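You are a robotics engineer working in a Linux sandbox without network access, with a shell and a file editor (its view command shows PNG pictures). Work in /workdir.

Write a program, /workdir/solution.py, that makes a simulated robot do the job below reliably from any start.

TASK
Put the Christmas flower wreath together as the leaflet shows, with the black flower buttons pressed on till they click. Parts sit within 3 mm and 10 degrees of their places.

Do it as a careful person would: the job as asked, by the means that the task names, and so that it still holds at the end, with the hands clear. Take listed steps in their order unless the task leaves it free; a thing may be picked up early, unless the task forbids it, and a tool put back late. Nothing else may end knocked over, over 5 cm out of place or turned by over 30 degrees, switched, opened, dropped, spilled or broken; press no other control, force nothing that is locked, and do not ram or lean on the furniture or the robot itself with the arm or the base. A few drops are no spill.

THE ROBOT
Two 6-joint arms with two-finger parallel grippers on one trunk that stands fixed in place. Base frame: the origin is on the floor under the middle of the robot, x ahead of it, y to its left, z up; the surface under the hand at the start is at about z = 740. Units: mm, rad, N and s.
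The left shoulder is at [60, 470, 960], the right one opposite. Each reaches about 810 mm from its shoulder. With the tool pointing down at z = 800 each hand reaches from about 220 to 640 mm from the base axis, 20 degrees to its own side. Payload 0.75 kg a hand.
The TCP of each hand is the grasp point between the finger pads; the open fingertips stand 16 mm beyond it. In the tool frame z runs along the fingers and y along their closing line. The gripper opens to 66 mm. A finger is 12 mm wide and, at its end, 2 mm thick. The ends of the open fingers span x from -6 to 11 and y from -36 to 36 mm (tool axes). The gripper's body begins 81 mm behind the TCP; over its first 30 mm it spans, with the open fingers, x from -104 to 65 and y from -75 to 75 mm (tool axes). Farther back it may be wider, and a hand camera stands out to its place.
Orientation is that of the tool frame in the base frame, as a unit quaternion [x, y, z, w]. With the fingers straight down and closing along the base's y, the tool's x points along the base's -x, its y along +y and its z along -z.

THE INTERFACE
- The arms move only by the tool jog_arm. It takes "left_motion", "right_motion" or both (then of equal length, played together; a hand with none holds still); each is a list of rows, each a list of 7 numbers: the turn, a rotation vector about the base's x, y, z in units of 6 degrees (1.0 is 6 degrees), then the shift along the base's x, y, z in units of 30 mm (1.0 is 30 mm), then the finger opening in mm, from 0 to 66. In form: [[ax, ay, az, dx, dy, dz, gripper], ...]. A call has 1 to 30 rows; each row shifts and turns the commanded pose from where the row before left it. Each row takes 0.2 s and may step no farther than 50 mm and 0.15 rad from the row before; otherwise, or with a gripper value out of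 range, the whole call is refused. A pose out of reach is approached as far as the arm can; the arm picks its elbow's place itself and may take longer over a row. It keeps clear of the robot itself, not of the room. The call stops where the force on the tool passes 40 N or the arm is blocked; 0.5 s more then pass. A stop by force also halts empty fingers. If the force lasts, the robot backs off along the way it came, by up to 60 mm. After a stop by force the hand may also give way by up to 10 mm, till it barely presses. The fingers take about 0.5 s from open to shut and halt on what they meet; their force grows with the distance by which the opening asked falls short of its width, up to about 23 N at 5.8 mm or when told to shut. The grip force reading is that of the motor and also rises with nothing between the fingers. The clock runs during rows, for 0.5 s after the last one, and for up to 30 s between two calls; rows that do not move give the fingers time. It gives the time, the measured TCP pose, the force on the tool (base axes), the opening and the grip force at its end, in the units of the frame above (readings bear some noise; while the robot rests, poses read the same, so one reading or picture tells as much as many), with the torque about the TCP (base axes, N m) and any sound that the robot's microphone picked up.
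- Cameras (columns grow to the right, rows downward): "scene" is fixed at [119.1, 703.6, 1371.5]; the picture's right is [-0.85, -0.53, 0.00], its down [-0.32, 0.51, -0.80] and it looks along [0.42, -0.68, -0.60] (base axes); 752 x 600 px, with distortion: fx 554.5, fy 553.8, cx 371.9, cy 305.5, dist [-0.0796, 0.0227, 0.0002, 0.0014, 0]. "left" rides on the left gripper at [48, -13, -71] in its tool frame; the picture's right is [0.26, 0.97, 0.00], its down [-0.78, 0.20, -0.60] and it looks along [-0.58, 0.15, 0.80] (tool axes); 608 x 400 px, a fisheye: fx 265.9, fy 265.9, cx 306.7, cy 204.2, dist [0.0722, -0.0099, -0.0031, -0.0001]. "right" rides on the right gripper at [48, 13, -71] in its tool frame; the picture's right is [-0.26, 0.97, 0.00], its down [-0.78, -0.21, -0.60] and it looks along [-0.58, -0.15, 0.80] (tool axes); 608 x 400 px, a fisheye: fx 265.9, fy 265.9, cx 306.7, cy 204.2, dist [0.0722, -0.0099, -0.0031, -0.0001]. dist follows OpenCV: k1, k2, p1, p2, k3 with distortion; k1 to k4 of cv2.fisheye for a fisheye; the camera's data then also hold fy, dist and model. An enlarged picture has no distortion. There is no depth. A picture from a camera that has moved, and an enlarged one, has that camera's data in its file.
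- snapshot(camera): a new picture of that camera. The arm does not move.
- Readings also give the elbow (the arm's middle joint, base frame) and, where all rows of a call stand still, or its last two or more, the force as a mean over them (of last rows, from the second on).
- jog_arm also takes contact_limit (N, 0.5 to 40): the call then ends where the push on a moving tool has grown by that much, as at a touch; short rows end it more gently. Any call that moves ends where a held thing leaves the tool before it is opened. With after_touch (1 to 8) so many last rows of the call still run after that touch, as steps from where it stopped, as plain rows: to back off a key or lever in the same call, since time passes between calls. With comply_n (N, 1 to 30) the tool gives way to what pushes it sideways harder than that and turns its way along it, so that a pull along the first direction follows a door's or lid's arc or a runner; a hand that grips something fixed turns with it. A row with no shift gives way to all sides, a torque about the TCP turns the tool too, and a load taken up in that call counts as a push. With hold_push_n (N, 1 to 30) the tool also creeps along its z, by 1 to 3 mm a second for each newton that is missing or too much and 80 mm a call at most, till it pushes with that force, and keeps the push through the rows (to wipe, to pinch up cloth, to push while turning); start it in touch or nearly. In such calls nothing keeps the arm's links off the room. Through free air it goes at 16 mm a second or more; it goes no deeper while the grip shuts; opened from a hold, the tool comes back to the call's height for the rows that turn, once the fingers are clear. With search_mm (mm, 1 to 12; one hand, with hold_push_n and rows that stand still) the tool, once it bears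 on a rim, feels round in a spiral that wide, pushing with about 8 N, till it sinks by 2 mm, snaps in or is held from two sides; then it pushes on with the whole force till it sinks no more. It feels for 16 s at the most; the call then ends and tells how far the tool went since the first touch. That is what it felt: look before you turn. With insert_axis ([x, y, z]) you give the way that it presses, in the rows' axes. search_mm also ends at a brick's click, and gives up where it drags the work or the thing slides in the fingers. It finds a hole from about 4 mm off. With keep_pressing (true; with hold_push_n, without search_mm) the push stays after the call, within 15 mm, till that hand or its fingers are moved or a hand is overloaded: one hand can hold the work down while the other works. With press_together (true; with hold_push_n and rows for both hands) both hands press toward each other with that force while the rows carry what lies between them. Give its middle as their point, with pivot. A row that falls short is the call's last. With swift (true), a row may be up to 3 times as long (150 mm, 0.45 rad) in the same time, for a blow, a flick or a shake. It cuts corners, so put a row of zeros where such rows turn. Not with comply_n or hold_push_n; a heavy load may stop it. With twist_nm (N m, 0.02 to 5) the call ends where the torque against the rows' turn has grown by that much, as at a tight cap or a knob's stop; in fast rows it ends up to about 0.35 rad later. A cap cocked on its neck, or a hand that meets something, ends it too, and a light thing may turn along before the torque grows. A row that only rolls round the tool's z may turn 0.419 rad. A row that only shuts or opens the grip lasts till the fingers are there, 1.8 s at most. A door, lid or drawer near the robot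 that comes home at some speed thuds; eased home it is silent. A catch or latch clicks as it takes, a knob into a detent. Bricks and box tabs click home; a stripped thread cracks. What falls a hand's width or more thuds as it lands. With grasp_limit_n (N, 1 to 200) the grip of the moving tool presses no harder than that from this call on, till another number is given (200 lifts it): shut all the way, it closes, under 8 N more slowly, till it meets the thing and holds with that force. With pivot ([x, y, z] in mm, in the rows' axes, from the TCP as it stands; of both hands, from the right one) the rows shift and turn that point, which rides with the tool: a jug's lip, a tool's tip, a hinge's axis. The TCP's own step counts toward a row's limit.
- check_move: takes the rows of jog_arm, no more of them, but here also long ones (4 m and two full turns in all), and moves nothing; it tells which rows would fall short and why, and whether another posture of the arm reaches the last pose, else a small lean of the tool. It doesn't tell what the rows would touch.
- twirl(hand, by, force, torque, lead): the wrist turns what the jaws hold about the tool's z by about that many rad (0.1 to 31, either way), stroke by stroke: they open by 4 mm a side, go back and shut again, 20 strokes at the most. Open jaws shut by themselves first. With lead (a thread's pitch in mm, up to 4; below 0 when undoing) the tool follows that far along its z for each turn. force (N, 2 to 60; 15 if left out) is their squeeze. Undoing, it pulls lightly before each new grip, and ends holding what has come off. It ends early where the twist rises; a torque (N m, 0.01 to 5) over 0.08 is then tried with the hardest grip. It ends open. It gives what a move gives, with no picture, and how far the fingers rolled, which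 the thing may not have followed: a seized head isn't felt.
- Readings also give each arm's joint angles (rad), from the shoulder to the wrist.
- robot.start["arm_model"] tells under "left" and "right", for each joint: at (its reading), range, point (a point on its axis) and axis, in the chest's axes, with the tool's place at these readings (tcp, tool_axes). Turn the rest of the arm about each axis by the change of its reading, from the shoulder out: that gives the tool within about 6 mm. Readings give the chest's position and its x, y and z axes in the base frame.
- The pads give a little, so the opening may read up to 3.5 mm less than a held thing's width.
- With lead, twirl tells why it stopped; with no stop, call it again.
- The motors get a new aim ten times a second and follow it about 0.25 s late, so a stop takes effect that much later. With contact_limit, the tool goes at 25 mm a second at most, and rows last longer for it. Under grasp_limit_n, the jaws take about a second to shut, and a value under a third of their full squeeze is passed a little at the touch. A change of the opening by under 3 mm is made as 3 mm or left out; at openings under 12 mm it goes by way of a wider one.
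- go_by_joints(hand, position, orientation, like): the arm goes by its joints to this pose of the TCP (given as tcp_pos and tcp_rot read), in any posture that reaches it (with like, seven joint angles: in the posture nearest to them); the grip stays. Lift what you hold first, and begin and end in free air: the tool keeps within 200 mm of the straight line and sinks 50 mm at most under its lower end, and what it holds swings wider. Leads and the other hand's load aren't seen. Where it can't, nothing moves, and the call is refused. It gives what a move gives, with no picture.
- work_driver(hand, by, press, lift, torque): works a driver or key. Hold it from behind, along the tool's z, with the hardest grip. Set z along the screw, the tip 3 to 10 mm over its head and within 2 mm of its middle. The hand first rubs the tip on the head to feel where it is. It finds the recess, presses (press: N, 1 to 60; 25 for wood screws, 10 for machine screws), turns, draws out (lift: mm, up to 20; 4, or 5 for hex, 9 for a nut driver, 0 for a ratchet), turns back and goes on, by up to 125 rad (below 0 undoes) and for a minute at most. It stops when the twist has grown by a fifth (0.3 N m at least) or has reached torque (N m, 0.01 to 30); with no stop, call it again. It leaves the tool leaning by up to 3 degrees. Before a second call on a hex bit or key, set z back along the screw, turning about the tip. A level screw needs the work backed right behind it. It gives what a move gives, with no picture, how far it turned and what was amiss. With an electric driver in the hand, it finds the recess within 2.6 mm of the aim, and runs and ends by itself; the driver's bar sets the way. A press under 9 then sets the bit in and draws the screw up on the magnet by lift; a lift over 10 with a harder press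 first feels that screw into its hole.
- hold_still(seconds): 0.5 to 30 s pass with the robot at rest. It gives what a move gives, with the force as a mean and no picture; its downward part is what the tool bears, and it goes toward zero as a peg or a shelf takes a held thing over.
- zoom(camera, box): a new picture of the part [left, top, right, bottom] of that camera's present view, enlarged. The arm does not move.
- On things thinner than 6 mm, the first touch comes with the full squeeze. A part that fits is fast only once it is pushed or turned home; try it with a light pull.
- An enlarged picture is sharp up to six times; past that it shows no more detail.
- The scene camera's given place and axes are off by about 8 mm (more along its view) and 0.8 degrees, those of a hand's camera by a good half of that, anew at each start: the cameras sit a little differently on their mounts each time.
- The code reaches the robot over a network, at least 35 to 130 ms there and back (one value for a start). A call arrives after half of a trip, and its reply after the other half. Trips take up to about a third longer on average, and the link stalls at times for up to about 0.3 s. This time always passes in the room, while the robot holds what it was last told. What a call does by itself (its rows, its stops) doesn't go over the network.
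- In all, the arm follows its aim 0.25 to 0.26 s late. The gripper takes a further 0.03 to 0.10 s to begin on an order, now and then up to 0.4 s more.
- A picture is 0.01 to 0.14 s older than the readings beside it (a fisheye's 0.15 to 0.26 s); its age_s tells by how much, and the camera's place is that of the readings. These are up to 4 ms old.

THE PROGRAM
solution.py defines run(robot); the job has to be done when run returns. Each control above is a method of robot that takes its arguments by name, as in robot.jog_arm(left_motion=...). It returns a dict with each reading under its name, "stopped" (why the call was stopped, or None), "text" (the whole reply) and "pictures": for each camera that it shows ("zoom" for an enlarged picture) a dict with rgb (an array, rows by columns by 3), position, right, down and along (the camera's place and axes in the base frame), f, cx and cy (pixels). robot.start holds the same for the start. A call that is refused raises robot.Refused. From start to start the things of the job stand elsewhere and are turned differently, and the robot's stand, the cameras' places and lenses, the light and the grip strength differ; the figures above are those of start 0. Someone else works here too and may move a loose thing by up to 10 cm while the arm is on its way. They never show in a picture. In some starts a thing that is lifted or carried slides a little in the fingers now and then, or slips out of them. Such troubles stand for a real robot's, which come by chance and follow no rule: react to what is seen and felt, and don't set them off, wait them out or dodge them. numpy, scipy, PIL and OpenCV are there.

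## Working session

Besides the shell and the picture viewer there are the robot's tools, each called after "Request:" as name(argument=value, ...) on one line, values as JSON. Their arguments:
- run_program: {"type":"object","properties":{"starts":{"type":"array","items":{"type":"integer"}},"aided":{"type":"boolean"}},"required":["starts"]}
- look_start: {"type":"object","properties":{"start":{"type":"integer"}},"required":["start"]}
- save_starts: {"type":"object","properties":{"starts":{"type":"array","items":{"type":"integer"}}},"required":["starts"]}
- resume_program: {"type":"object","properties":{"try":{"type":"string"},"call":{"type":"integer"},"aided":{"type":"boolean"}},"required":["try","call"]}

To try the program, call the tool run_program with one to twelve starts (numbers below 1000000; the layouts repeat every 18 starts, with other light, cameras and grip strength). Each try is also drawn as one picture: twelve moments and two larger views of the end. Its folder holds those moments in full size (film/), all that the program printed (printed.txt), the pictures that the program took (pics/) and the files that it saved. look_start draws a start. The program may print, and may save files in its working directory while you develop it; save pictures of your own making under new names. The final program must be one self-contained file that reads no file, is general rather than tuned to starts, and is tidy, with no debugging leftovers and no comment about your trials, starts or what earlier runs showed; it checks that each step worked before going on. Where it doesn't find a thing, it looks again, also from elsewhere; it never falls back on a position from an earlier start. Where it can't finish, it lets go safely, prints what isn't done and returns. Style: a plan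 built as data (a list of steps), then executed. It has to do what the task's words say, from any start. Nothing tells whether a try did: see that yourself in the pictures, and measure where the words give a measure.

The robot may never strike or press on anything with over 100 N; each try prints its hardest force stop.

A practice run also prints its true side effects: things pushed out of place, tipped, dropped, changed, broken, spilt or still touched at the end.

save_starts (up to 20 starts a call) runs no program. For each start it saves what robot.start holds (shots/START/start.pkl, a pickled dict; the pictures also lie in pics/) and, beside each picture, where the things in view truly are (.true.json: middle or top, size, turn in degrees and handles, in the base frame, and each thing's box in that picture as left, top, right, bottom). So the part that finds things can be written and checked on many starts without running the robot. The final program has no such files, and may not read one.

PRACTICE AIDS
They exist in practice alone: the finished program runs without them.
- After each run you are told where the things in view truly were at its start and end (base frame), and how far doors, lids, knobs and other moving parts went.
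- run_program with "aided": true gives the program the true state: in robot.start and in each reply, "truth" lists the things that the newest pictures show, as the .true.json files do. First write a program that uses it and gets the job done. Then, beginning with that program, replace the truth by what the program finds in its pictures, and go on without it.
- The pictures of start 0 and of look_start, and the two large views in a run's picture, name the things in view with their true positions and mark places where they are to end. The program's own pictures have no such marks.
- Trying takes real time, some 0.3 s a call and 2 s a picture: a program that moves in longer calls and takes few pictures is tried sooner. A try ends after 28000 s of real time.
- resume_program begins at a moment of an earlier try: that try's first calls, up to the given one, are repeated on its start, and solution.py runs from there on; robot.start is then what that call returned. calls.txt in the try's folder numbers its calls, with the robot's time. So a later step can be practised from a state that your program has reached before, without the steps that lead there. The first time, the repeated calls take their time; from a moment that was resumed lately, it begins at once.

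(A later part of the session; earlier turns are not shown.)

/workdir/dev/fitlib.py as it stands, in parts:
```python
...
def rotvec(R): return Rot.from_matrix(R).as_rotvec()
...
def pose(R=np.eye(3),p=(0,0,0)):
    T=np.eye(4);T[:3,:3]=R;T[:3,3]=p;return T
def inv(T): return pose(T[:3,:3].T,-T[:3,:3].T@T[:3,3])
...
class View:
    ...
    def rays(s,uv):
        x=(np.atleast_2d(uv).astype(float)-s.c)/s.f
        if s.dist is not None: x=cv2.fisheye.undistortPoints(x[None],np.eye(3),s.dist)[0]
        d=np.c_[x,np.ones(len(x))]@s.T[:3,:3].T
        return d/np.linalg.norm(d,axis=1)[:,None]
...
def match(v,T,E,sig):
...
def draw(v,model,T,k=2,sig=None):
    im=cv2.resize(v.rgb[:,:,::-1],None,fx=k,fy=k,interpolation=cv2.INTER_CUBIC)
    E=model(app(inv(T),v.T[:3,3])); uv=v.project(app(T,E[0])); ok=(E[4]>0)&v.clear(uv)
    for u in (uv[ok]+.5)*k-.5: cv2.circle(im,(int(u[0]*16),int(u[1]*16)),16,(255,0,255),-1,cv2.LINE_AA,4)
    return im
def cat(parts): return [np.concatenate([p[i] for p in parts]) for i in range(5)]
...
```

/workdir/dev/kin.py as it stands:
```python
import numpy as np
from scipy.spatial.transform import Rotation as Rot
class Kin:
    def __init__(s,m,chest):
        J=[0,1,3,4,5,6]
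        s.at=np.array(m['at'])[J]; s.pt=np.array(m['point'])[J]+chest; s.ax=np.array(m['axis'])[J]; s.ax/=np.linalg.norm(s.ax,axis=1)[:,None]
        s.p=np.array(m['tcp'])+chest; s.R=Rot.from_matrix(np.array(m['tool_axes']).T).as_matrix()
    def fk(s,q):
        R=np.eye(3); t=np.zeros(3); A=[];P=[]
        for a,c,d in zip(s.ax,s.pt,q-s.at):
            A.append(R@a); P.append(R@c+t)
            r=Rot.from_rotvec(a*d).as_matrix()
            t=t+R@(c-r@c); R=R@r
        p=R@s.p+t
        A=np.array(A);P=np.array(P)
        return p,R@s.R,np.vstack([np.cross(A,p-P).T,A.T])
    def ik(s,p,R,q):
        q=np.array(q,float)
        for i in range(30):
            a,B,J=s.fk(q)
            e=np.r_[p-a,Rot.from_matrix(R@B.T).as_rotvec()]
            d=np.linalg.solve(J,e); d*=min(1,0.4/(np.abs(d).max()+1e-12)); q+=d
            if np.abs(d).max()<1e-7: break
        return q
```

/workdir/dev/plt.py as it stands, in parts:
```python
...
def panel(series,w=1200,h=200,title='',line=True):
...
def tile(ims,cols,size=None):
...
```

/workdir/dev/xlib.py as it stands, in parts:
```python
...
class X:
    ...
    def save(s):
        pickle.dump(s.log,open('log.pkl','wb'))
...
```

View /workdir/pics/a.png

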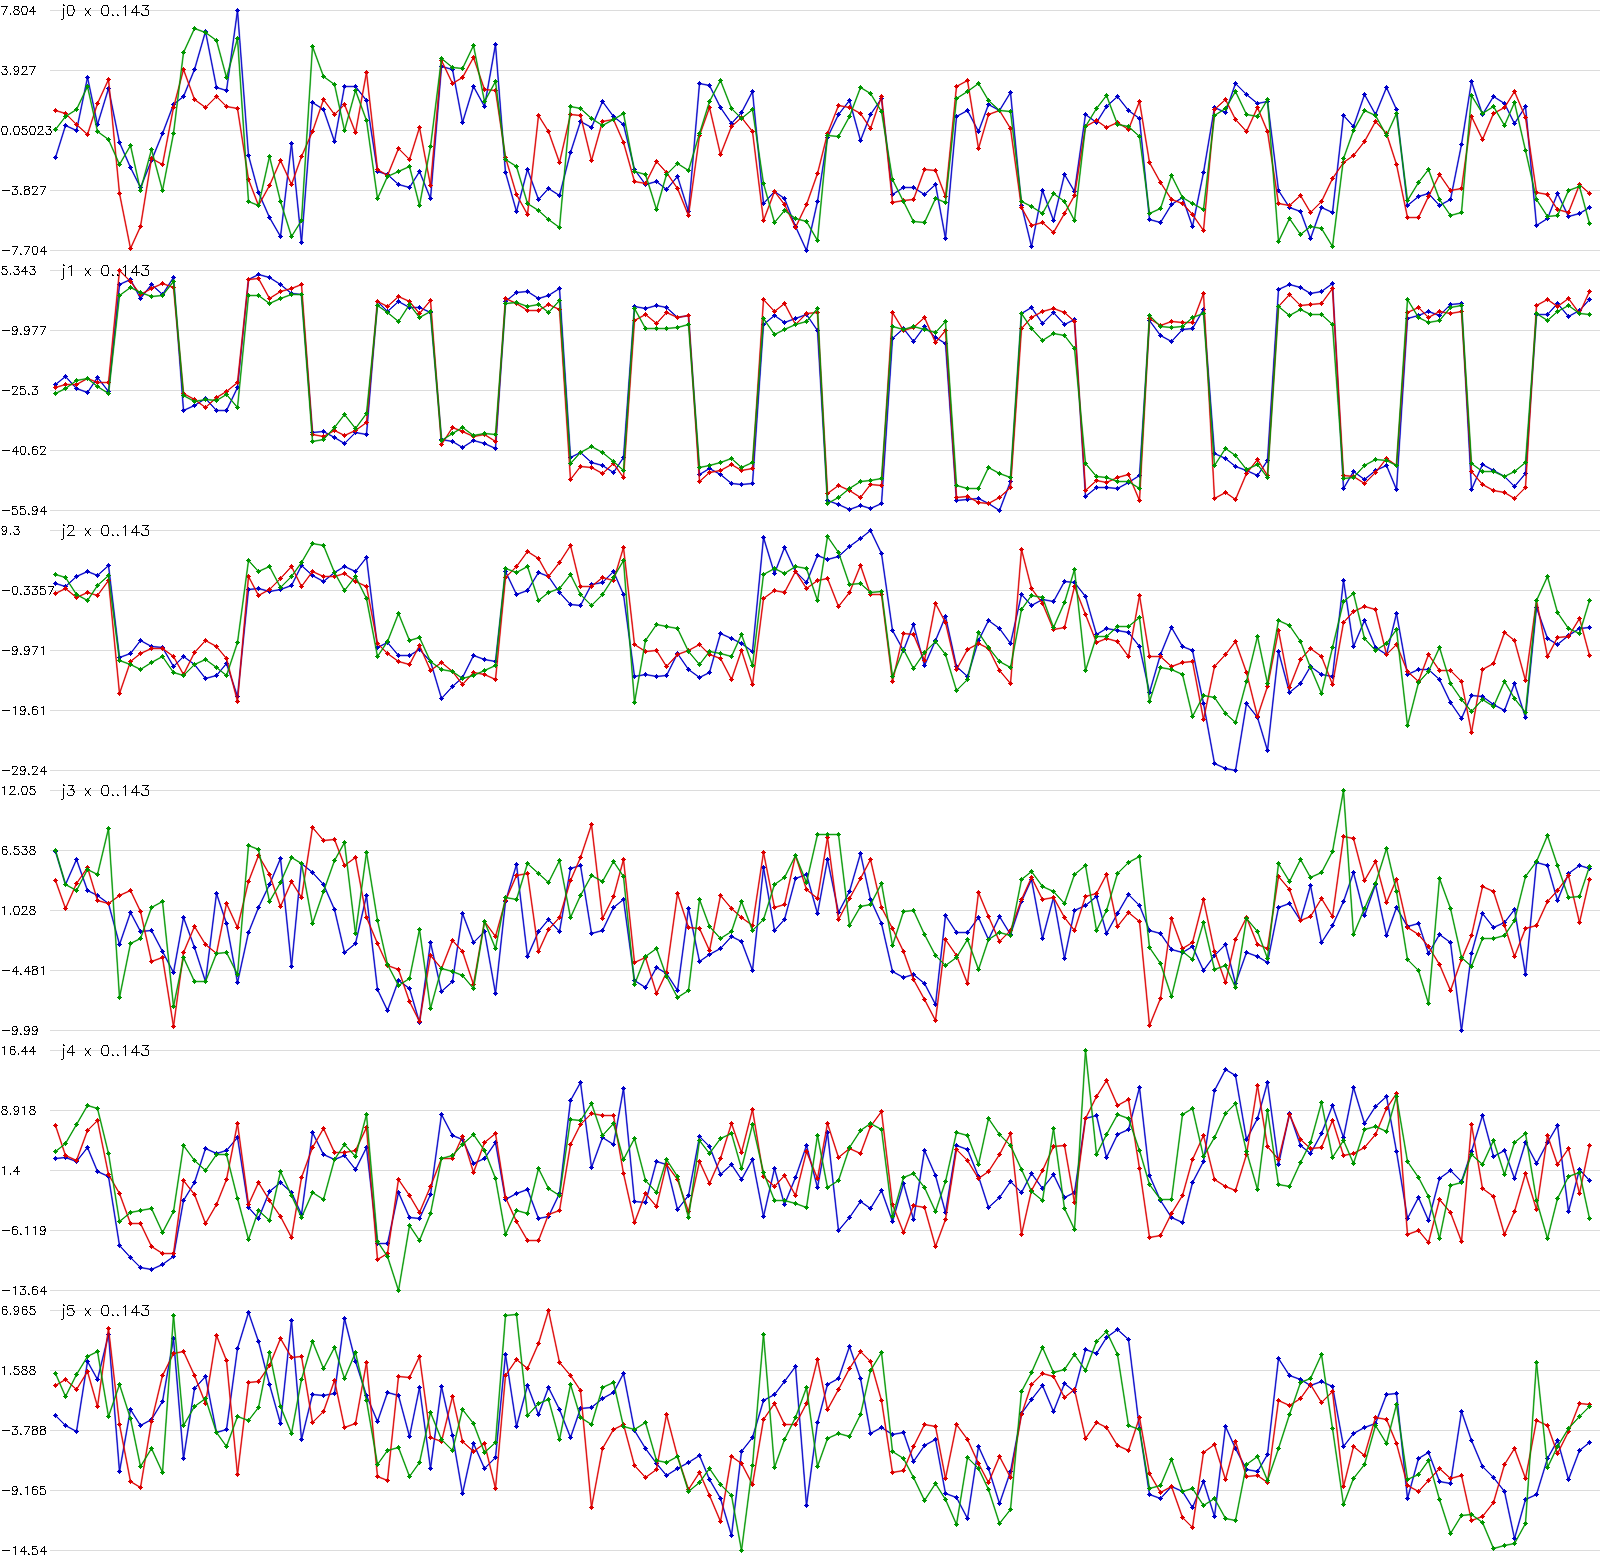

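```bash
cd /workdir; cat > dev/v7.py <<'E'
import pickle,sys,numpy as np
sys.path.insert(0,'dev'); import plt
from kin import *
np.set_printoptions(linewidth=200,suppress=True,precision=2)
for n in(1,2):
    d=pickle.load(open(f'runs/008_start{n}/data.pkl','rb'))[:144]
    K=Kin(pickle.load(open(f'shots/{n}/start.pkl','rb'))['arm_model']['left'],np.array([0,0,960.]))
    e=np.array([K.fk(x[2])[2]@(x[3]-x[2]) for x in d]).reshape(6,4,6,6)*[1,1,1,1e3,1e3,1e3]
    print(e[:,:,1:].std(2,ddof=1).mean(1))
    q=np.array([(x[2]-x[3])*1e3 for x in d]).reshape(6,4,6,6); q=(q-q.mean(2,keepdims=True))[2:4].reshape(-1,6)
    print(np.corrcoef(q.T))
print(e[2].reshape(-1,6))
full=pickle.load(open('runs/007_start17/log.pkl','rb'))
J=np.array([e[4]['left_joint angles'] for e in full if e[0]=='pic' and e[2].startswith('finger')]); print(J*1e3)
print([ (e[4]['left_tcp_pos'],e[4]['left_tcp_rot'],e[3]['position'],e[3]['along']*100) for e in full if e[0]=='pic' and e[2].startswith('finger')])
E
python dev/v7.py
```

```text
[[0.39 0.24 0.38 2.21 1.62 1.55]
 [0.42 0.36 0.47 2.57 1.71 1.7 ]
 [0.41 0.35 0.49 2.22 2.68 2.72]
 [0.4  0.4  0.75 2.38 2.29 2.41]
 [0.48 0.34 0.65 1.67 2.41 1.79]
 [0.52 0.31 0.92 2.41 3.11 1.43]]
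[[ 1.   -0.09  0.07 -0.79 -0.21  0.43]
 [-0.09  1.   -0.64  0.12  0.57 -0.  ]
 [ 0.07 -0.64  1.    0.01 -0.76  0.05]
 [-0.79  0.12  0.01  1.    0.2  -0.25]
 [-0.21  0.57 -0.76  0.2   1.   -0.18]
 [ 0.43 -0.    0.05 -0.25 -0.18  1.  ]]
[[0.35 0.24 0.45 2.34 2.39 2.71]
 [0.37 0.35 0.41 2.37 2.13 2.93]
 [0.34 0.42 0.51 2.46 2.18 2.51]
 [0.39 0.33 0.4  2.61 1.93 1.82]
 [0.42 0.39 0.64 2.57 3.13 1.84]
 [0.37 0.47 0.6  1.78 2.06 1.01]]
[[ 1.   -0.09  0.09 -0.78 -0.07  0.56]
 [-0.09  1.   -0.86  0.09  0.64 -0.05]
 [ 0.09 -0.86  1.   -0.02 -0.76  0.05]
 [-0.78  0.09 -0.02  1.    0.07 -0.36]
 [-0.07  0.64 -0.76  0.07  1.    0.07]
 [ 0.56 -0.05  0.05 -0.36  0.07  1.  ]]
[[ -0.84   1.03 -19.89  -4.63  36.56  -1.4 ]
 [ -2.23   1.08 -20.14  -2.78  37.71  -0.97]
 [ -1.83   0.41 -20.32   0.47  37.84   5.47]
 [ -1.4    0.05 -20.49  -7.29  36.29   6.21]
 [ -1.43   0.47 -19.49  -5.05  34.58   3.88]
 [ -1.37   0.45 -19.45  -2.97  40.42   0.22]
 [ -4.    -3.23  -5.93  -8.31  20.56   5.17]
 [ -3.56  -3.09  -5.62  -7.01  16.85   6.01]
 [ -4.    -3.15  -6.54 -10.79  19.59   8.04]
 [ -3.55  -3.02  -6.02  -7.9   14.63   1.69]
 [ -3.59  -2.19  -6.03  -1.74  17.23   1.33]
 [ -3.79  -3.72  -5.65  -5.36  19.27   3.83]
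 [ -4.24  -1.23 -26.26 -13.24  53.49   7.4 ]
 [ -5.19  -0.91 -25.65 -15.61  54.93  11.93]
 [ -4.49  -1.31 -25.58 -10.41  52.93   9.65]
 [ -4.58  -0.68 -25.83 -10.48  50.52   5.7 ]
 [ -4.02  -0.37 -25.16 -11.22  50.74   7.43]
 [ -4.09  -0.99 -26.66 -11.84  50.24   8.26]
 [ -0.2   -1.66  -1.47   4.9    4.44  -5.36]
 [ -0.27  -1.73  -2.56  -0.35   6.34  -2.97]
 [  0.15  -2.    -1.66   0.64   3.25  -2.13]
 [  0.19  -1.86  -3.37   3.49   8.95  -5.31]
 [  0.63  -1.62  -2.77   2.02   2.73  -4.51]
 [  0.17  -0.9   -2.3    0.89   4.38  -6.16]]
[[-176.  644.    0. 1306.    3. 1211. -180.]
 [-176.  644.    0. 1306.    3. 1211. -180.]
 [-176.  646.    0. 1304.    3. 1213. -180.]
 [-176.  646.    0. 1304.    3. 1213. -180.]
 [-176.  646.    0. 1302.    3. 1213. -180.]
 [-176.  646.    0. 1302.    3. 1213. -180.]
 [-178.  646.    0. 1302.    3. 1213. -180.]
 [-178.  646.    0. 1302.    3. 1213. -180.]
 [-178.  646.    0. 1302.    3. 1213. -180.]
 [-178.  646.    0. 1302.    3. 1213. -180.]
 [-178.  646.    0. 1302.    3. 1213. -180.]]
[([555.0, 557.7, 853.7], [0.001, 1.0, -0.003, -0.009], array([508.1, 546.8, 925. ]), array([ 56.32,  14.59, -81.34])), ([555.0, 557.7, 853.7], [0.001, 1.0, -0.003, -0.009], array([508.1, 546.8, 925. ]), array([ 56.32,  14.6 , -81.34])), ([555.2, 557.9, 853.8], [0.001, 1.0, -0.003, -0.009], array([508.3, 547. , 925. ]), array([ 56.34,  14.61, -81.32])), ([555.2, 557.9, 853.8], [0.001, 1.0, -0.003, -0.009], array([508.3, 547. , 925. ]), array([ 56.34,  14.61, -81.31])), ([555.4, 558.0, 853.8], [0.001, 1.0, -0.003, -0.009], array([508.5, 547.1, 925. ]), array([ 56.36,  14.63, -81.3 ])), ([555.4, 558.0, 853.8], [0.001, 1.0, -0.003, -0.009], array([508.5, 547.1, 925. ]), array([ 56.37,  14.63, -81.3 ])), ([555.6, 558.2, 853.5], [0.001, 1.0, -0.003, -0.009], array([508.6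, 547.3, 925. ]), array([ 56.38,  14.65, -81.28])), ([555.6, 558.2, 853.5], [0.001, 1.0, -0.003, -0.009], array([508.6, 547.3, 925. ]), array([ 56.39,  14.65, -81.28])), ([555.5, 558.3, 853.3], [0.001, 1.0, -0.003, -0.009], array([508.4, 547.4, 925. ]), array([ 56.35,  14.61, -81.31])), ([555.5, 558.3, 853.3], [0.001, 1.0, -0.003, -0.009], array([508.4, 547.4, 925. ]), array([ 56.35,  14.61, -81.31])), ([555.5, 558.3, 853.3], [0.001, 1.0, -0.003, -0.009], array([508.4, 547.4, 925. ]), array([ 56.34,  14.61, -81.31]))]
```

```bash
cd /workdir; cat > dev/v8.py <<'E'
import pickle,sys
sys.path.insert(0,'dev'); import plt
from fitlib import *
from kin import Kin
np.set_printoptions(linewidth=200,suppress=True,precision=2)
full=pickle.load(open('runs/007_start17/log.pkl','rb'))
K=Kin(pickle.load(open('shots/17/start.pkl','rb'))['arm_model']['left'],np.array([0,0,960.]))
out=pickle.load(open('/tmp/tf.pkl','rb'))
rd=[e[4] for e in full if e[0]=='pic' and e[2]=='t_full']
tau=[];e=[]
for o,r in zip(out,rd):
    J=K.fk(o['qr'])[2]; tau.append(J.T@np.r_[np.array(r['left_wrist_force'])/1e3,r['left_moment']]); e.append((o['qc']-o['qj'])*1e3)
tau=np.array(tau);e=np.array(e)
for j in range(6): print(j,np.polyfit(e[:,j],tau[:,j],1)*[1e3,1],np.corrcoef(e[:,j],tau[:,j])[0,1],tau[:,j].std(),e[:,j].std())
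plt.save('pics/a.png',[plt.panel([(e[:,j],tau[:,j])],line=False,title='j%d'%j,w=900) for j in range(6)])
print(rd[5]['text']); print([e for e in full if e[0]=='jog'][-1][4])
E
python dev/v8.py
```

```text
0 [-72.64   0.01] -0.7111300995344808 0.41794754114346433 4.09142884803055
1 [-0.53  0.42] -0.00790021928649628 1.0651780195049425 15.979350291051407
2 [-366.07   -2.23] -0.8411554267130982 3.5310018116549746 8.113524954430998
3 [7.09 0.03] 0.23548786768396623 0.12687779214785536 4.216121889798415
4 [118.43  -0.33] 0.3303095740799489 2.0274228394399967 5.654592794343606
5 [0.59 0.  ] 0.07344896006611171 0.039938218961859805 4.940800078688557
time_s: 51.7
left_tcp_pos: [378.9, 167.1, 802.5]
left_tcp_rot: [-0.098, 0.995, -0.003, -0.002]
left_wrist_force: [-6.2, 4.3, 3.2]
left_moment: [0.23, 0.16, -0.05]
left_finger_gap: 21.1
left_gripper_force: 0.1
left_joint angles: [0.757, 0.534, 0.0, 1.705, 0.007, 0.902, 0.948]
left_elbow: [208.0, 330.1, 1188.1]
right_tcp_pos: [320.6, -150.1, 1043.5]
right_tcp_rot: [-0.001, 1.0, -0.004, -0.003]
right_wrist_force: [0.8, 0.3, 0.8]
right_moment: [0.0, 0.02, -0.01]
right_finger_gap: 66.0
right_gripper_force: 0.0
right_joint angles: [0.887, 0.188, 0.0, 1.382, 0.0, 1.581, 0.885]
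right_elbow: [133.1, -380.9, 1243.0]
left joints allow a turn about the tool's z of: [4.014, -2.094]
chest position: [-0.2, -0.0, 960.0]
chest axes: [[1.0, 0.0, 0.0], [0.0, 1.0, 0.0], [0.0, 0.0, 1.0]]
{'stopped': None, 'text': "time_s: 130.0\nleft_tcp_pos: [367.6, 167.4, 807.5]\nleft_tcp_rot: [-0.089, 0.996, 0.015, -0.013]\nleft_wrist_force: [-8.7, 7.3, 2.5]\nleft_moment: [0.23, 0.19, -0.08]\nleft_finger_gap: 21.1\nleft_gripper_force: 0.1\nleft_joint angles: [0.777, 0.524, 0.0, 1.705, 0.002, 0.953, 0.955]\nleft_elbow: [204.0, 329.1, 1190.1]\nright_tcp_pos: [320.7, -150.2, 1043.5]\nright_tcp_rot: [-0.001, 1.0, -0.005, -0.004]\nright_wrist_force: [0.3, -0.6, 0.7]\nright_moment: [-0.02, -0.01, 0.02]\nright_finger_gap: 66.0\nright_gripper_force: 0.1\nright_joint angles: [0.888, 0.188, 0.0, 1.382, 0.0, 1.581, 0.885]\nright_elbow: [133.1, -380.9, 1243.0]\nleft joints allow a turn about the tool's z of: [4.014, -2.094]\nchest position: [-0.2, -0.0, 960.0]\nchest axes: [[1.0, 0.0, 0.0], [0.0, 1.0, 0.0], [0.0, 0.0, 1.0]]", 'time_s': 130.0, 'left_tcp_pos': [367.6, 167.4, 807.5], 'left_tcp_rot': [-0.089, 0.996, 0.015, -0.013], 'left_wrist_force': [-8.7, 7.3, 2.5], 'left_moment': [0.23, 0.19, -0.08], 'left_finger_gap': 21.1, 'left_gripper_force': 0.1, 'left_joint angles': [0.777, 0.524, 0.0, 1.705, 0.002, 0.953, 0.955], 'left_elbow': [204.0, 329.1, 1190.1], 'right_tcp_pos': [320.7, -150.2, 1043.5], 'right_tcp_rot': [-0.001, 1.0, -0.005, -0.004], 'right_wrist_force': [0.3, -0.6, 0.7], 'right_moment': [-0.02, -0.01, 0.02], 'right_finger_gap': 66.0, 'right_gripper_force': 0.1, 'right_joint angles': [0.888, 0.188, 0.0, 1.382, 0.0, 1.581, 0.885], 'right_elbow': [133.1, -380.9, 1243.0], "left joints allow a turn about the tool's z of": [4.014, -2.094], 'chest position': [-0.2, -0.0, 960.0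], 'chest axes': [[1.0, 0.0, 0.0], [0.0, 1.0, 0.0], [0.0, 0.0, 1.0]]}
```

View /workdir/pics/a.png

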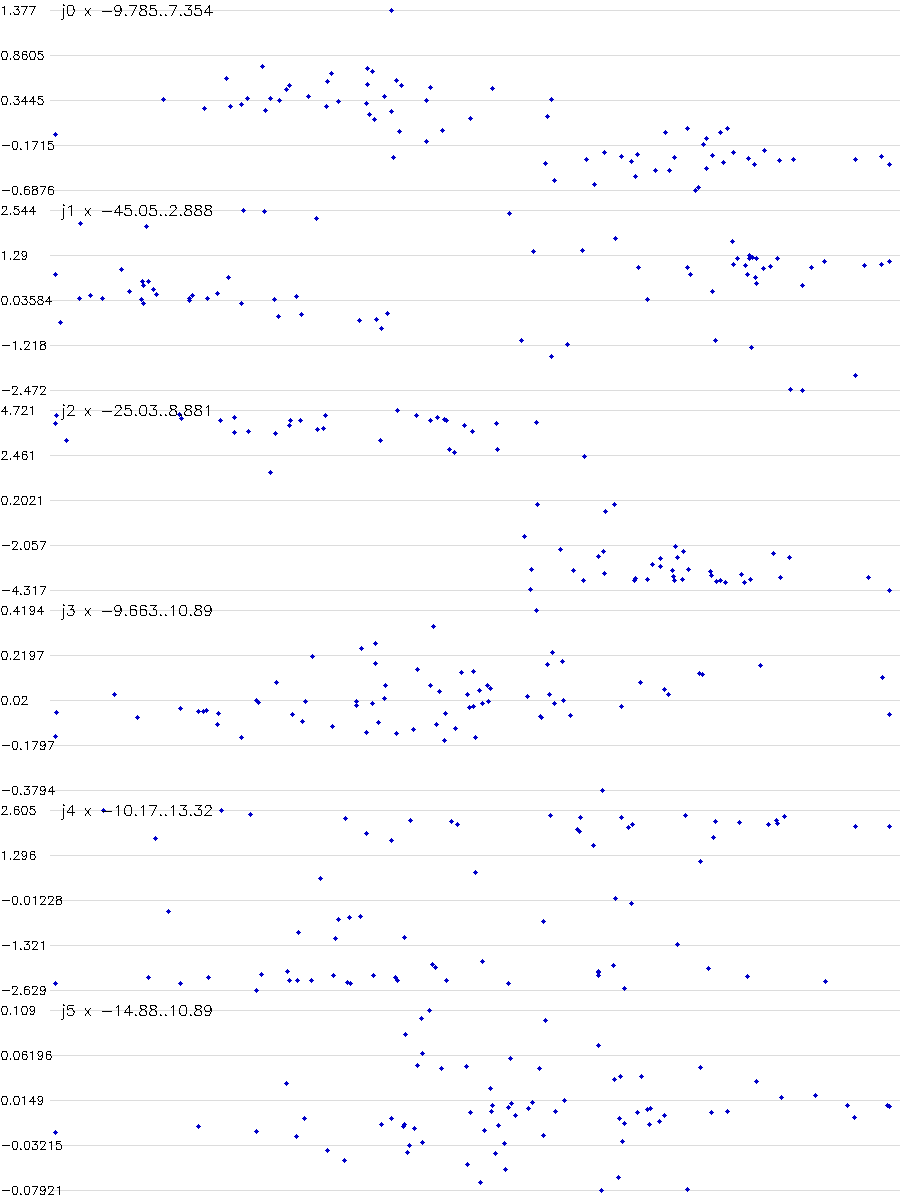

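```bash
cd /workdir; cat > dev/fing.py <<'E'
from fitlib import *
FP=dict(xp=6.,xm=-6.,zt=16.,th=2.,sxp=.35,sxm=0.,sy=.25,off=0.,sin=0.)
def seg(a,b,N,pol,n,w=1.):
    a,b=np.array(a,float),np.array(b,float); t=(b-a)/np.linalg.norm(b-a); u=(np.arange(n)+.5)/n
    return a+u[:,None]*(b-a),np.tile(t,(n,1)),np.tile(np.array(N,float),(n,1)),np.tile(pol,(n,1)),np.full(n,w)
def fingermodel(p,gap):
    def model(eye):
        parts=[]
        for s in(1,-1):
            y=gap/2+p['off']; z=p['zt']; vis=float(s*(s*y-eye[1])>4)
            def A(d): return (p['xp']+p['sxp']*d,s*(y+p['th']+p['sy']*d),z-d)
            def B(d): return (p['xm']-p['sxm']*d,s*(y+p['sin']*d),z-d)
            parts+=[seg(A(1),A(22),(1,s,.5),-BRIGHT,20),seg(B(1),B(55),(-1,0,0),-BRIGHT,30,vis),
                    seg((p['xp']-1,s*y,z),(p['xm']+1,s*y,z),(0,0,1),-BRIGHT,12,vis),seg((p['xp'],s*(y+.5),z),(p['xp'],s*(y+p['th']-.5),z),(0,0,1),-BRIGHT,2,.5)]
        return cat(parts)
    return model
E
cat > dev/v9.py <<'E'
import pickle,sys
sys.path.insert(0,'dev'); import plt
from fing import *
np.set_printoptions(linewidth=200,suppress=True,precision=2)
log=[e for e in pickle.load(open('runs/007_start17/log.pkl','rb')) if e[0]=='pic']
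V=[];G=[]
for i in(24,26,28,30):
    e=log[i];v=View(e[3]); Tt=pose(Rot.from_quat(e[4]['left_tcp_rot']).as_matrix(),e[4]['left_tcp_pos'])
    v.T=inv(Tt)@v.T if not V else V[0].T; V.append(v);G.append(e[4]['left_finger_gap'])
print(V[0].T)
# hand-picked corners in the zooms (scaled from the sheet): outer top, inner top, inner bottom
k=1824/1659
pts={66:[[(643,607),(663,609),(661,657)],[(993,691),(988,690),(967,729)]],48:[[(1257,619),(1264,622),(1259,668)],[(1505,681),(1500,680),(1481,719)]]}
org={66:(608,608),48:(1216,608)}
def tri(u0,u1,dy):
    d0=V[0].rays(u0)[0];d1=V[1].rays(u1)[0]; t=np.linalg.lstsq(np.c_[d0,-d1],np.array([0,dy,0.]),rcond=None)[0]; return V[0].T[:3,3]+d0*t[0]
for f,s in((0,-1),(1,1)):
    for c in range(3): print(f,c,tri(np.array(pts[66][f][c])*k-org[66],np.array(pts[48][f][c])*k-org[48],s*9))
for c in (1,2):
    u=[np.array(pts[66][f][c])*k-org[66] for f in(0,1)]; d0,d1=V[0].rays(u); t=np.linalg.lstsq(np.c_[d0,-d1],np.array([0,-66,0.]),rcond=None)[0]; print(V[0].T[:3,3]+d0*t[0])
cv2.imwrite('pics/a.png',plt.tile([draw(v,fingermodel(FP,g),np.eye(4),1.5) for v,g in zip(V,G)],2))
pickle.dump((V,G),open('/tmp/F.pkl','wb'))
E
python dev/v9.py
```

```text
[[  0.26  -0.78  -0.58  48.15]
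 [  0.97   0.2    0.15 -11.42]
 [  0.    -0.6    0.8  -70.38]
 [  0.     0.     0.     1.  ]]
0 0 [ 18.99 -31.25   0.83]
0 1 [ 12.22 -32.61  18.77]
0 2 [  2.11 -32.53  19.32]
1 0 [13.27 33.89 16.61]
1 1 [13.11 32.94 16.87]
1 2 [ 3.72 32.54 16.28]
[ 12.51 -32.44  18.04]
[  2.54 -32.33  18.49]
```

View /workdir/pics/a.png

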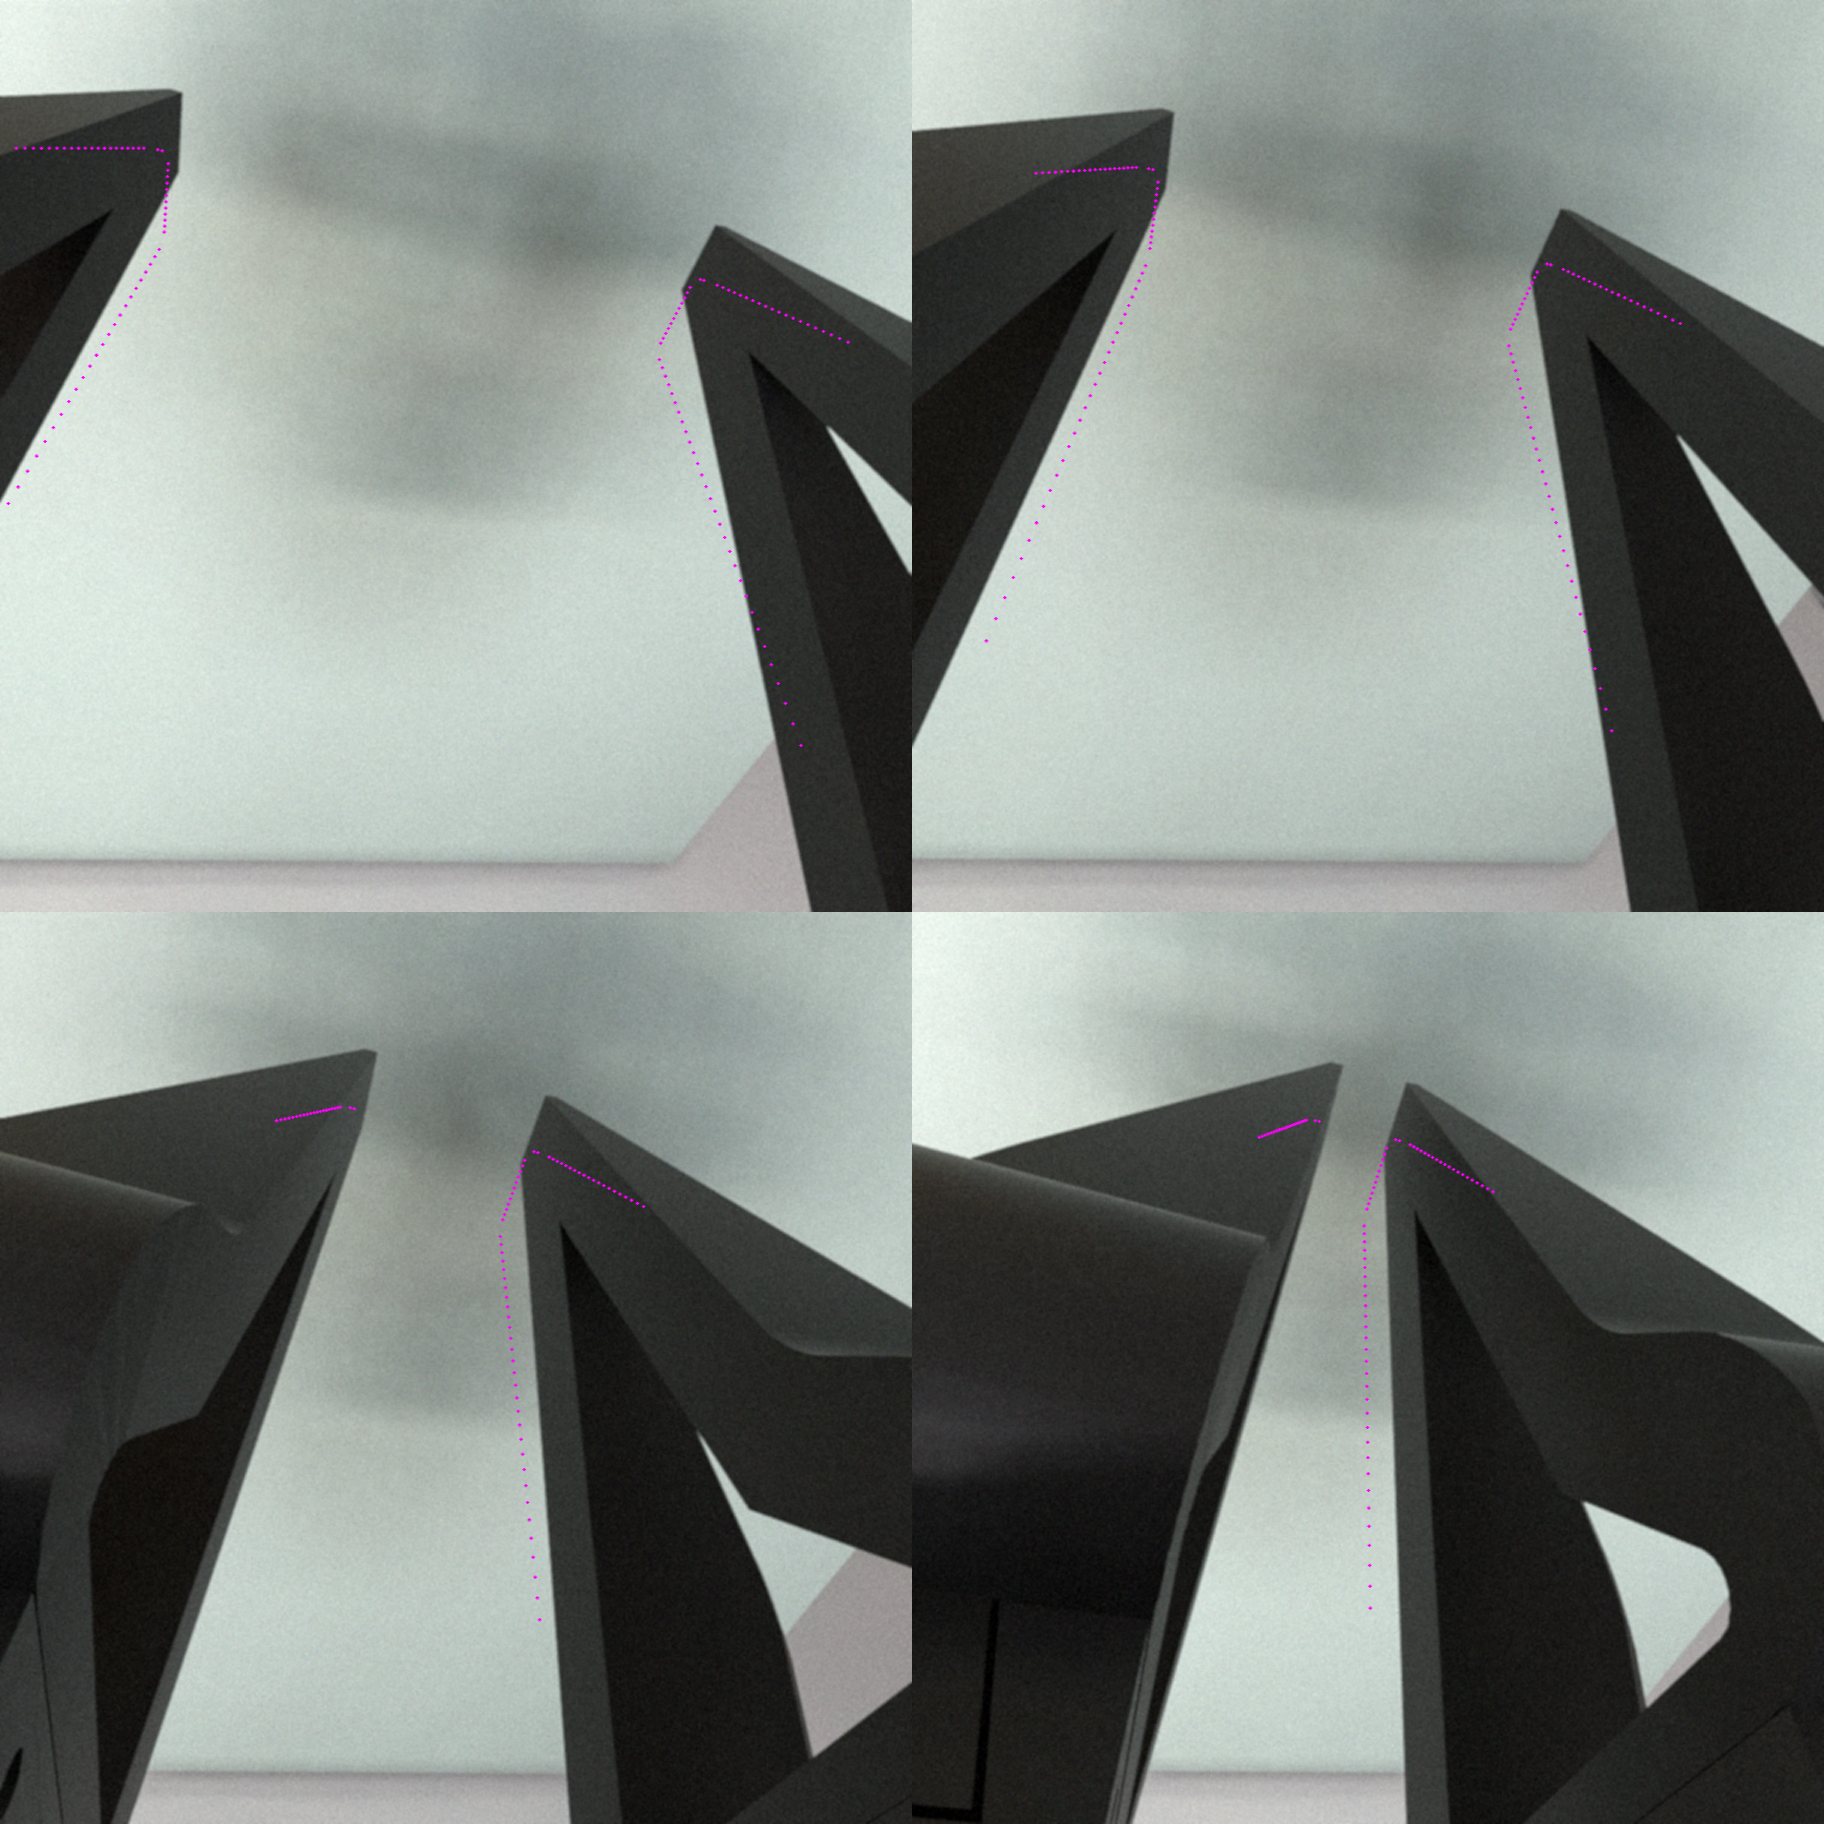

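```bash
cd /workdir; cat > dev/v10.py <<'E'
import pickle,sys,glob
sys.path.insert(0,'dev'); import plt
from fing import *
from scipy.optimize import least_squares
np.set_printoptions(linewidth=200,suppress=True,precision=2)
V,G=pickle.load(open('/tmp/F.pkl','rb'))
p={**FP,'xp':5,'xm':-5}; T=pose(p=(7.5,.6,2.2)); free=['xp','th','sxp','sxm','sy','off']
for sig in(2,2,1,1,.5,.3,.2,.2):
    Js=[];r=[];c=[]
    for v,g in zip(V,G):
        eye=app(inv(T),v.T[:3,3]); E=fingermodel(p,g)(eye); m=match(v,T,E,sig)
        Js.append(np.c_[m['G'],np.cross(m['X']-T[:3,3],m['G']),np.array([(((fingermodel({**p,k:p[k]+.01},g)(eye)[0]-E[0])[m['idx']]/.01@T[:3,:3].T)*m['G']).sum(1) for k in free]).T]/m['sp']); r.append(m['off']/m['sp']);c.append(m['conf']*m['w'])
    J=np.vstack(Js);r=np.concatenate(r);c=np.concatenate(c);d=np.zeros(12)
    for k in(2,1,.7,.5):
        w=c/(1+((r-J@d)/k)**2)**2;H=J.T@(J*w[:,None])+np.diag([.1,.1,.1,1e3,1e6,1e3,1,1,10,10,10,1]);d=np.linalg.solve(H,J.T@(w*r))
    T=pose(rot(d[3:6])@T[:3,:3],T[:3,3]+d[:3])
    for k,x in zip(free,d[6:]):p[k]+=x
print(p,T[:3,3],np.degrees(rotvec(T[:3,:3])),np.sqrt(np.diag(np.linalg.inv(H))),np.median(abs(r)))
ims=[draw(v,fingermodel(p,g),T,1) for v,g in zip(V,G)]
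res={'left':[],'right':[]}
for f in sorted(glob.glob('shots/*/start.pkl')):
    st=pickle.load(open(f,'rb'))
    for h in res:
        v=View(st['pictures'][h]); v.T=inv(pose(Rot.from_quat(st[h+'_tcp_rot']).as_matrix(),st[h+'_tcp_pos']))@v.T
        b=max((fit(fingermodel(p,66),pose(p=(x,y,0)),[v],sigs=(3,3,2,1,.5,.3,.3),prior=(8,8,8,.02,.02,.02)) for x in(-6,0,6) for y in(-4,4)),key=lambda r:r[1])
        res[h].append(np.r_[b[0][:3,3],np.degrees(rotvec(b[0][:3,:3])),b[1],v.T[:3,3]])
        if len(ims)<12: ims.append(draw(v,fingermodel(p,66),b[0],1))
for h in res:
    a=np.array(res[h]); print(a[:12]); a=a[a[:,6]>.7]; print(h,len(a),a.mean(0),a.std(0))
cv2.imwrite('pics/a.png',plt.tile(ims,4))
pickle.dump(p,open('/tmp/FP.pkl','wb'))
E
python dev/v10.py
```

```text
{'xp': np.float64(5.271693483278154), 'xm': -5, 'zt': 16.0, 'th': np.float64(1.6294510123721029), 'sxp': np.float64(0.19631927040083652), 'sxm': np.float64(0.018943468993163026), 'sy': np.float64(0.4184255758600303), 'off': np.float64(-0.033197375617125525), 'sin': 0.0} [7.11 0.32 2.75] [-0.35  0.   -0.36] [0.2  0.02 0.22 0.   0.   0.   0.17 0.23 0.01 0.   0.02 0.06] 0.13888652028137188
[[  6.13   0.59  -3.01   1.97   0.06   1.68   0.75  48.42 -11.15 -70.55]
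 [ -0.55  -0.47  -0.16   1.55  -0.01   1.13   0.69  48.34 -11.45 -70.76]
 [  1.8    7.04  -0.53  -0.74  -0.32   0.69   0.68  48.57 -11.25 -70.85]
 [  8.9    3.99  -1.64   1.39  -0.12   1.22   0.72  48.17 -11.45 -70.96]
 [  6.07   0.43  -3.45   2.16  -0.23   0.96   0.74  48.12 -11.25 -70.45]
 [  3.53   2.3    1.93   1.29  -0.45   0.57   0.71  48.81 -11.33 -70.71]
 [  9.37  -1.78  -5.49   0.22  -0.11   0.91   0.51  48.42 -11.35 -70.75]
 [  2.77   1.99   1.93   1.05  -0.21   0.76   0.74  48.34 -11.35 -70.56]
 [  8.82   1.68  -4.76   1.78  -0.13   1.1    0.73  48.43 -11.15 -70.85]
 [  5.89   5.94  -2.85   0.76  -0.1    0.47   0.77  48.07 -11.25 -70.76]
 [  3.71   3.89   1.7    0.39   0.01   0.83   0.77  48.18 -11.29 -70.72]
 [  7.78   1.3    1.54   2.04  -0.11   0.83   0.73  48.59 -11.29 -70.83]]
left 28 [  4.5    2.31  -0.68   1.37  -0.2    0.87   0.75  48.42 -11.34 -70.7 ] [3.64 2.31 4.19 0.68 0.2  0.46 0.02 0.31 0.17 0.23]
[[  6.99   1.51  -4.59  -0.3   -0.77  -0.87   0.55  47.63  11.51 -70.98]
 [  1.52  -2.47   5.14  -0.99  -0.03  -0.4    0.76  47.67  11.53 -71.02]
 [ -0.49   4.06   8.75  -2.25   0.21  -0.94   0.7   47.8   11.59 -70.83]
 [  8.86   2.53  -4.05  -2.79   0.74  -1.85   0.68  47.34  11.73 -70.92]
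 [ -1.52  -0.5    1.16  -1.01  -0.57  -1.03   0.74  47.6   11.67 -70.89]
 [ -0.99  -3.87   4.5   -0.15  -0.43  -0.66   0.78  47.64  11.53 -70.92]
 [  0.99  -2.75   4.57  -0.68  -0.39  -0.57   0.75  47.69  11.67 -70.9 ]
 [  6.93  -2.54  -2.13  -1.28  -0.55  -0.91   0.77  48.1   11.41 -70.76]
 [  4.31  -3.64  -0.12  -1.5   -0.26  -0.75   0.79  47.35  11.31 -70.87]
 [ -2.6    3.63   8.94  -1.77   0.11  -1.88   0.79  47.86  11.23 -70.8 ]
 [  1.61  -1.94  -1.22  -0.95  -0.17  -0.62   0.78  47.85  11.83 -71.02]
 [  2.79  -2.63   5.04  -1.13  -0.04  -0.32   0.8   47.64  11.63 -70.82]]
right 31 [  2.86  -2.     0.7   -1.17  -0.27  -0.74   0.76  47.68  11.59 -70.83] [4.09 2.03 4.97 0.74 0.27 0.42 0.03 0.21 0.14 0.12]
```

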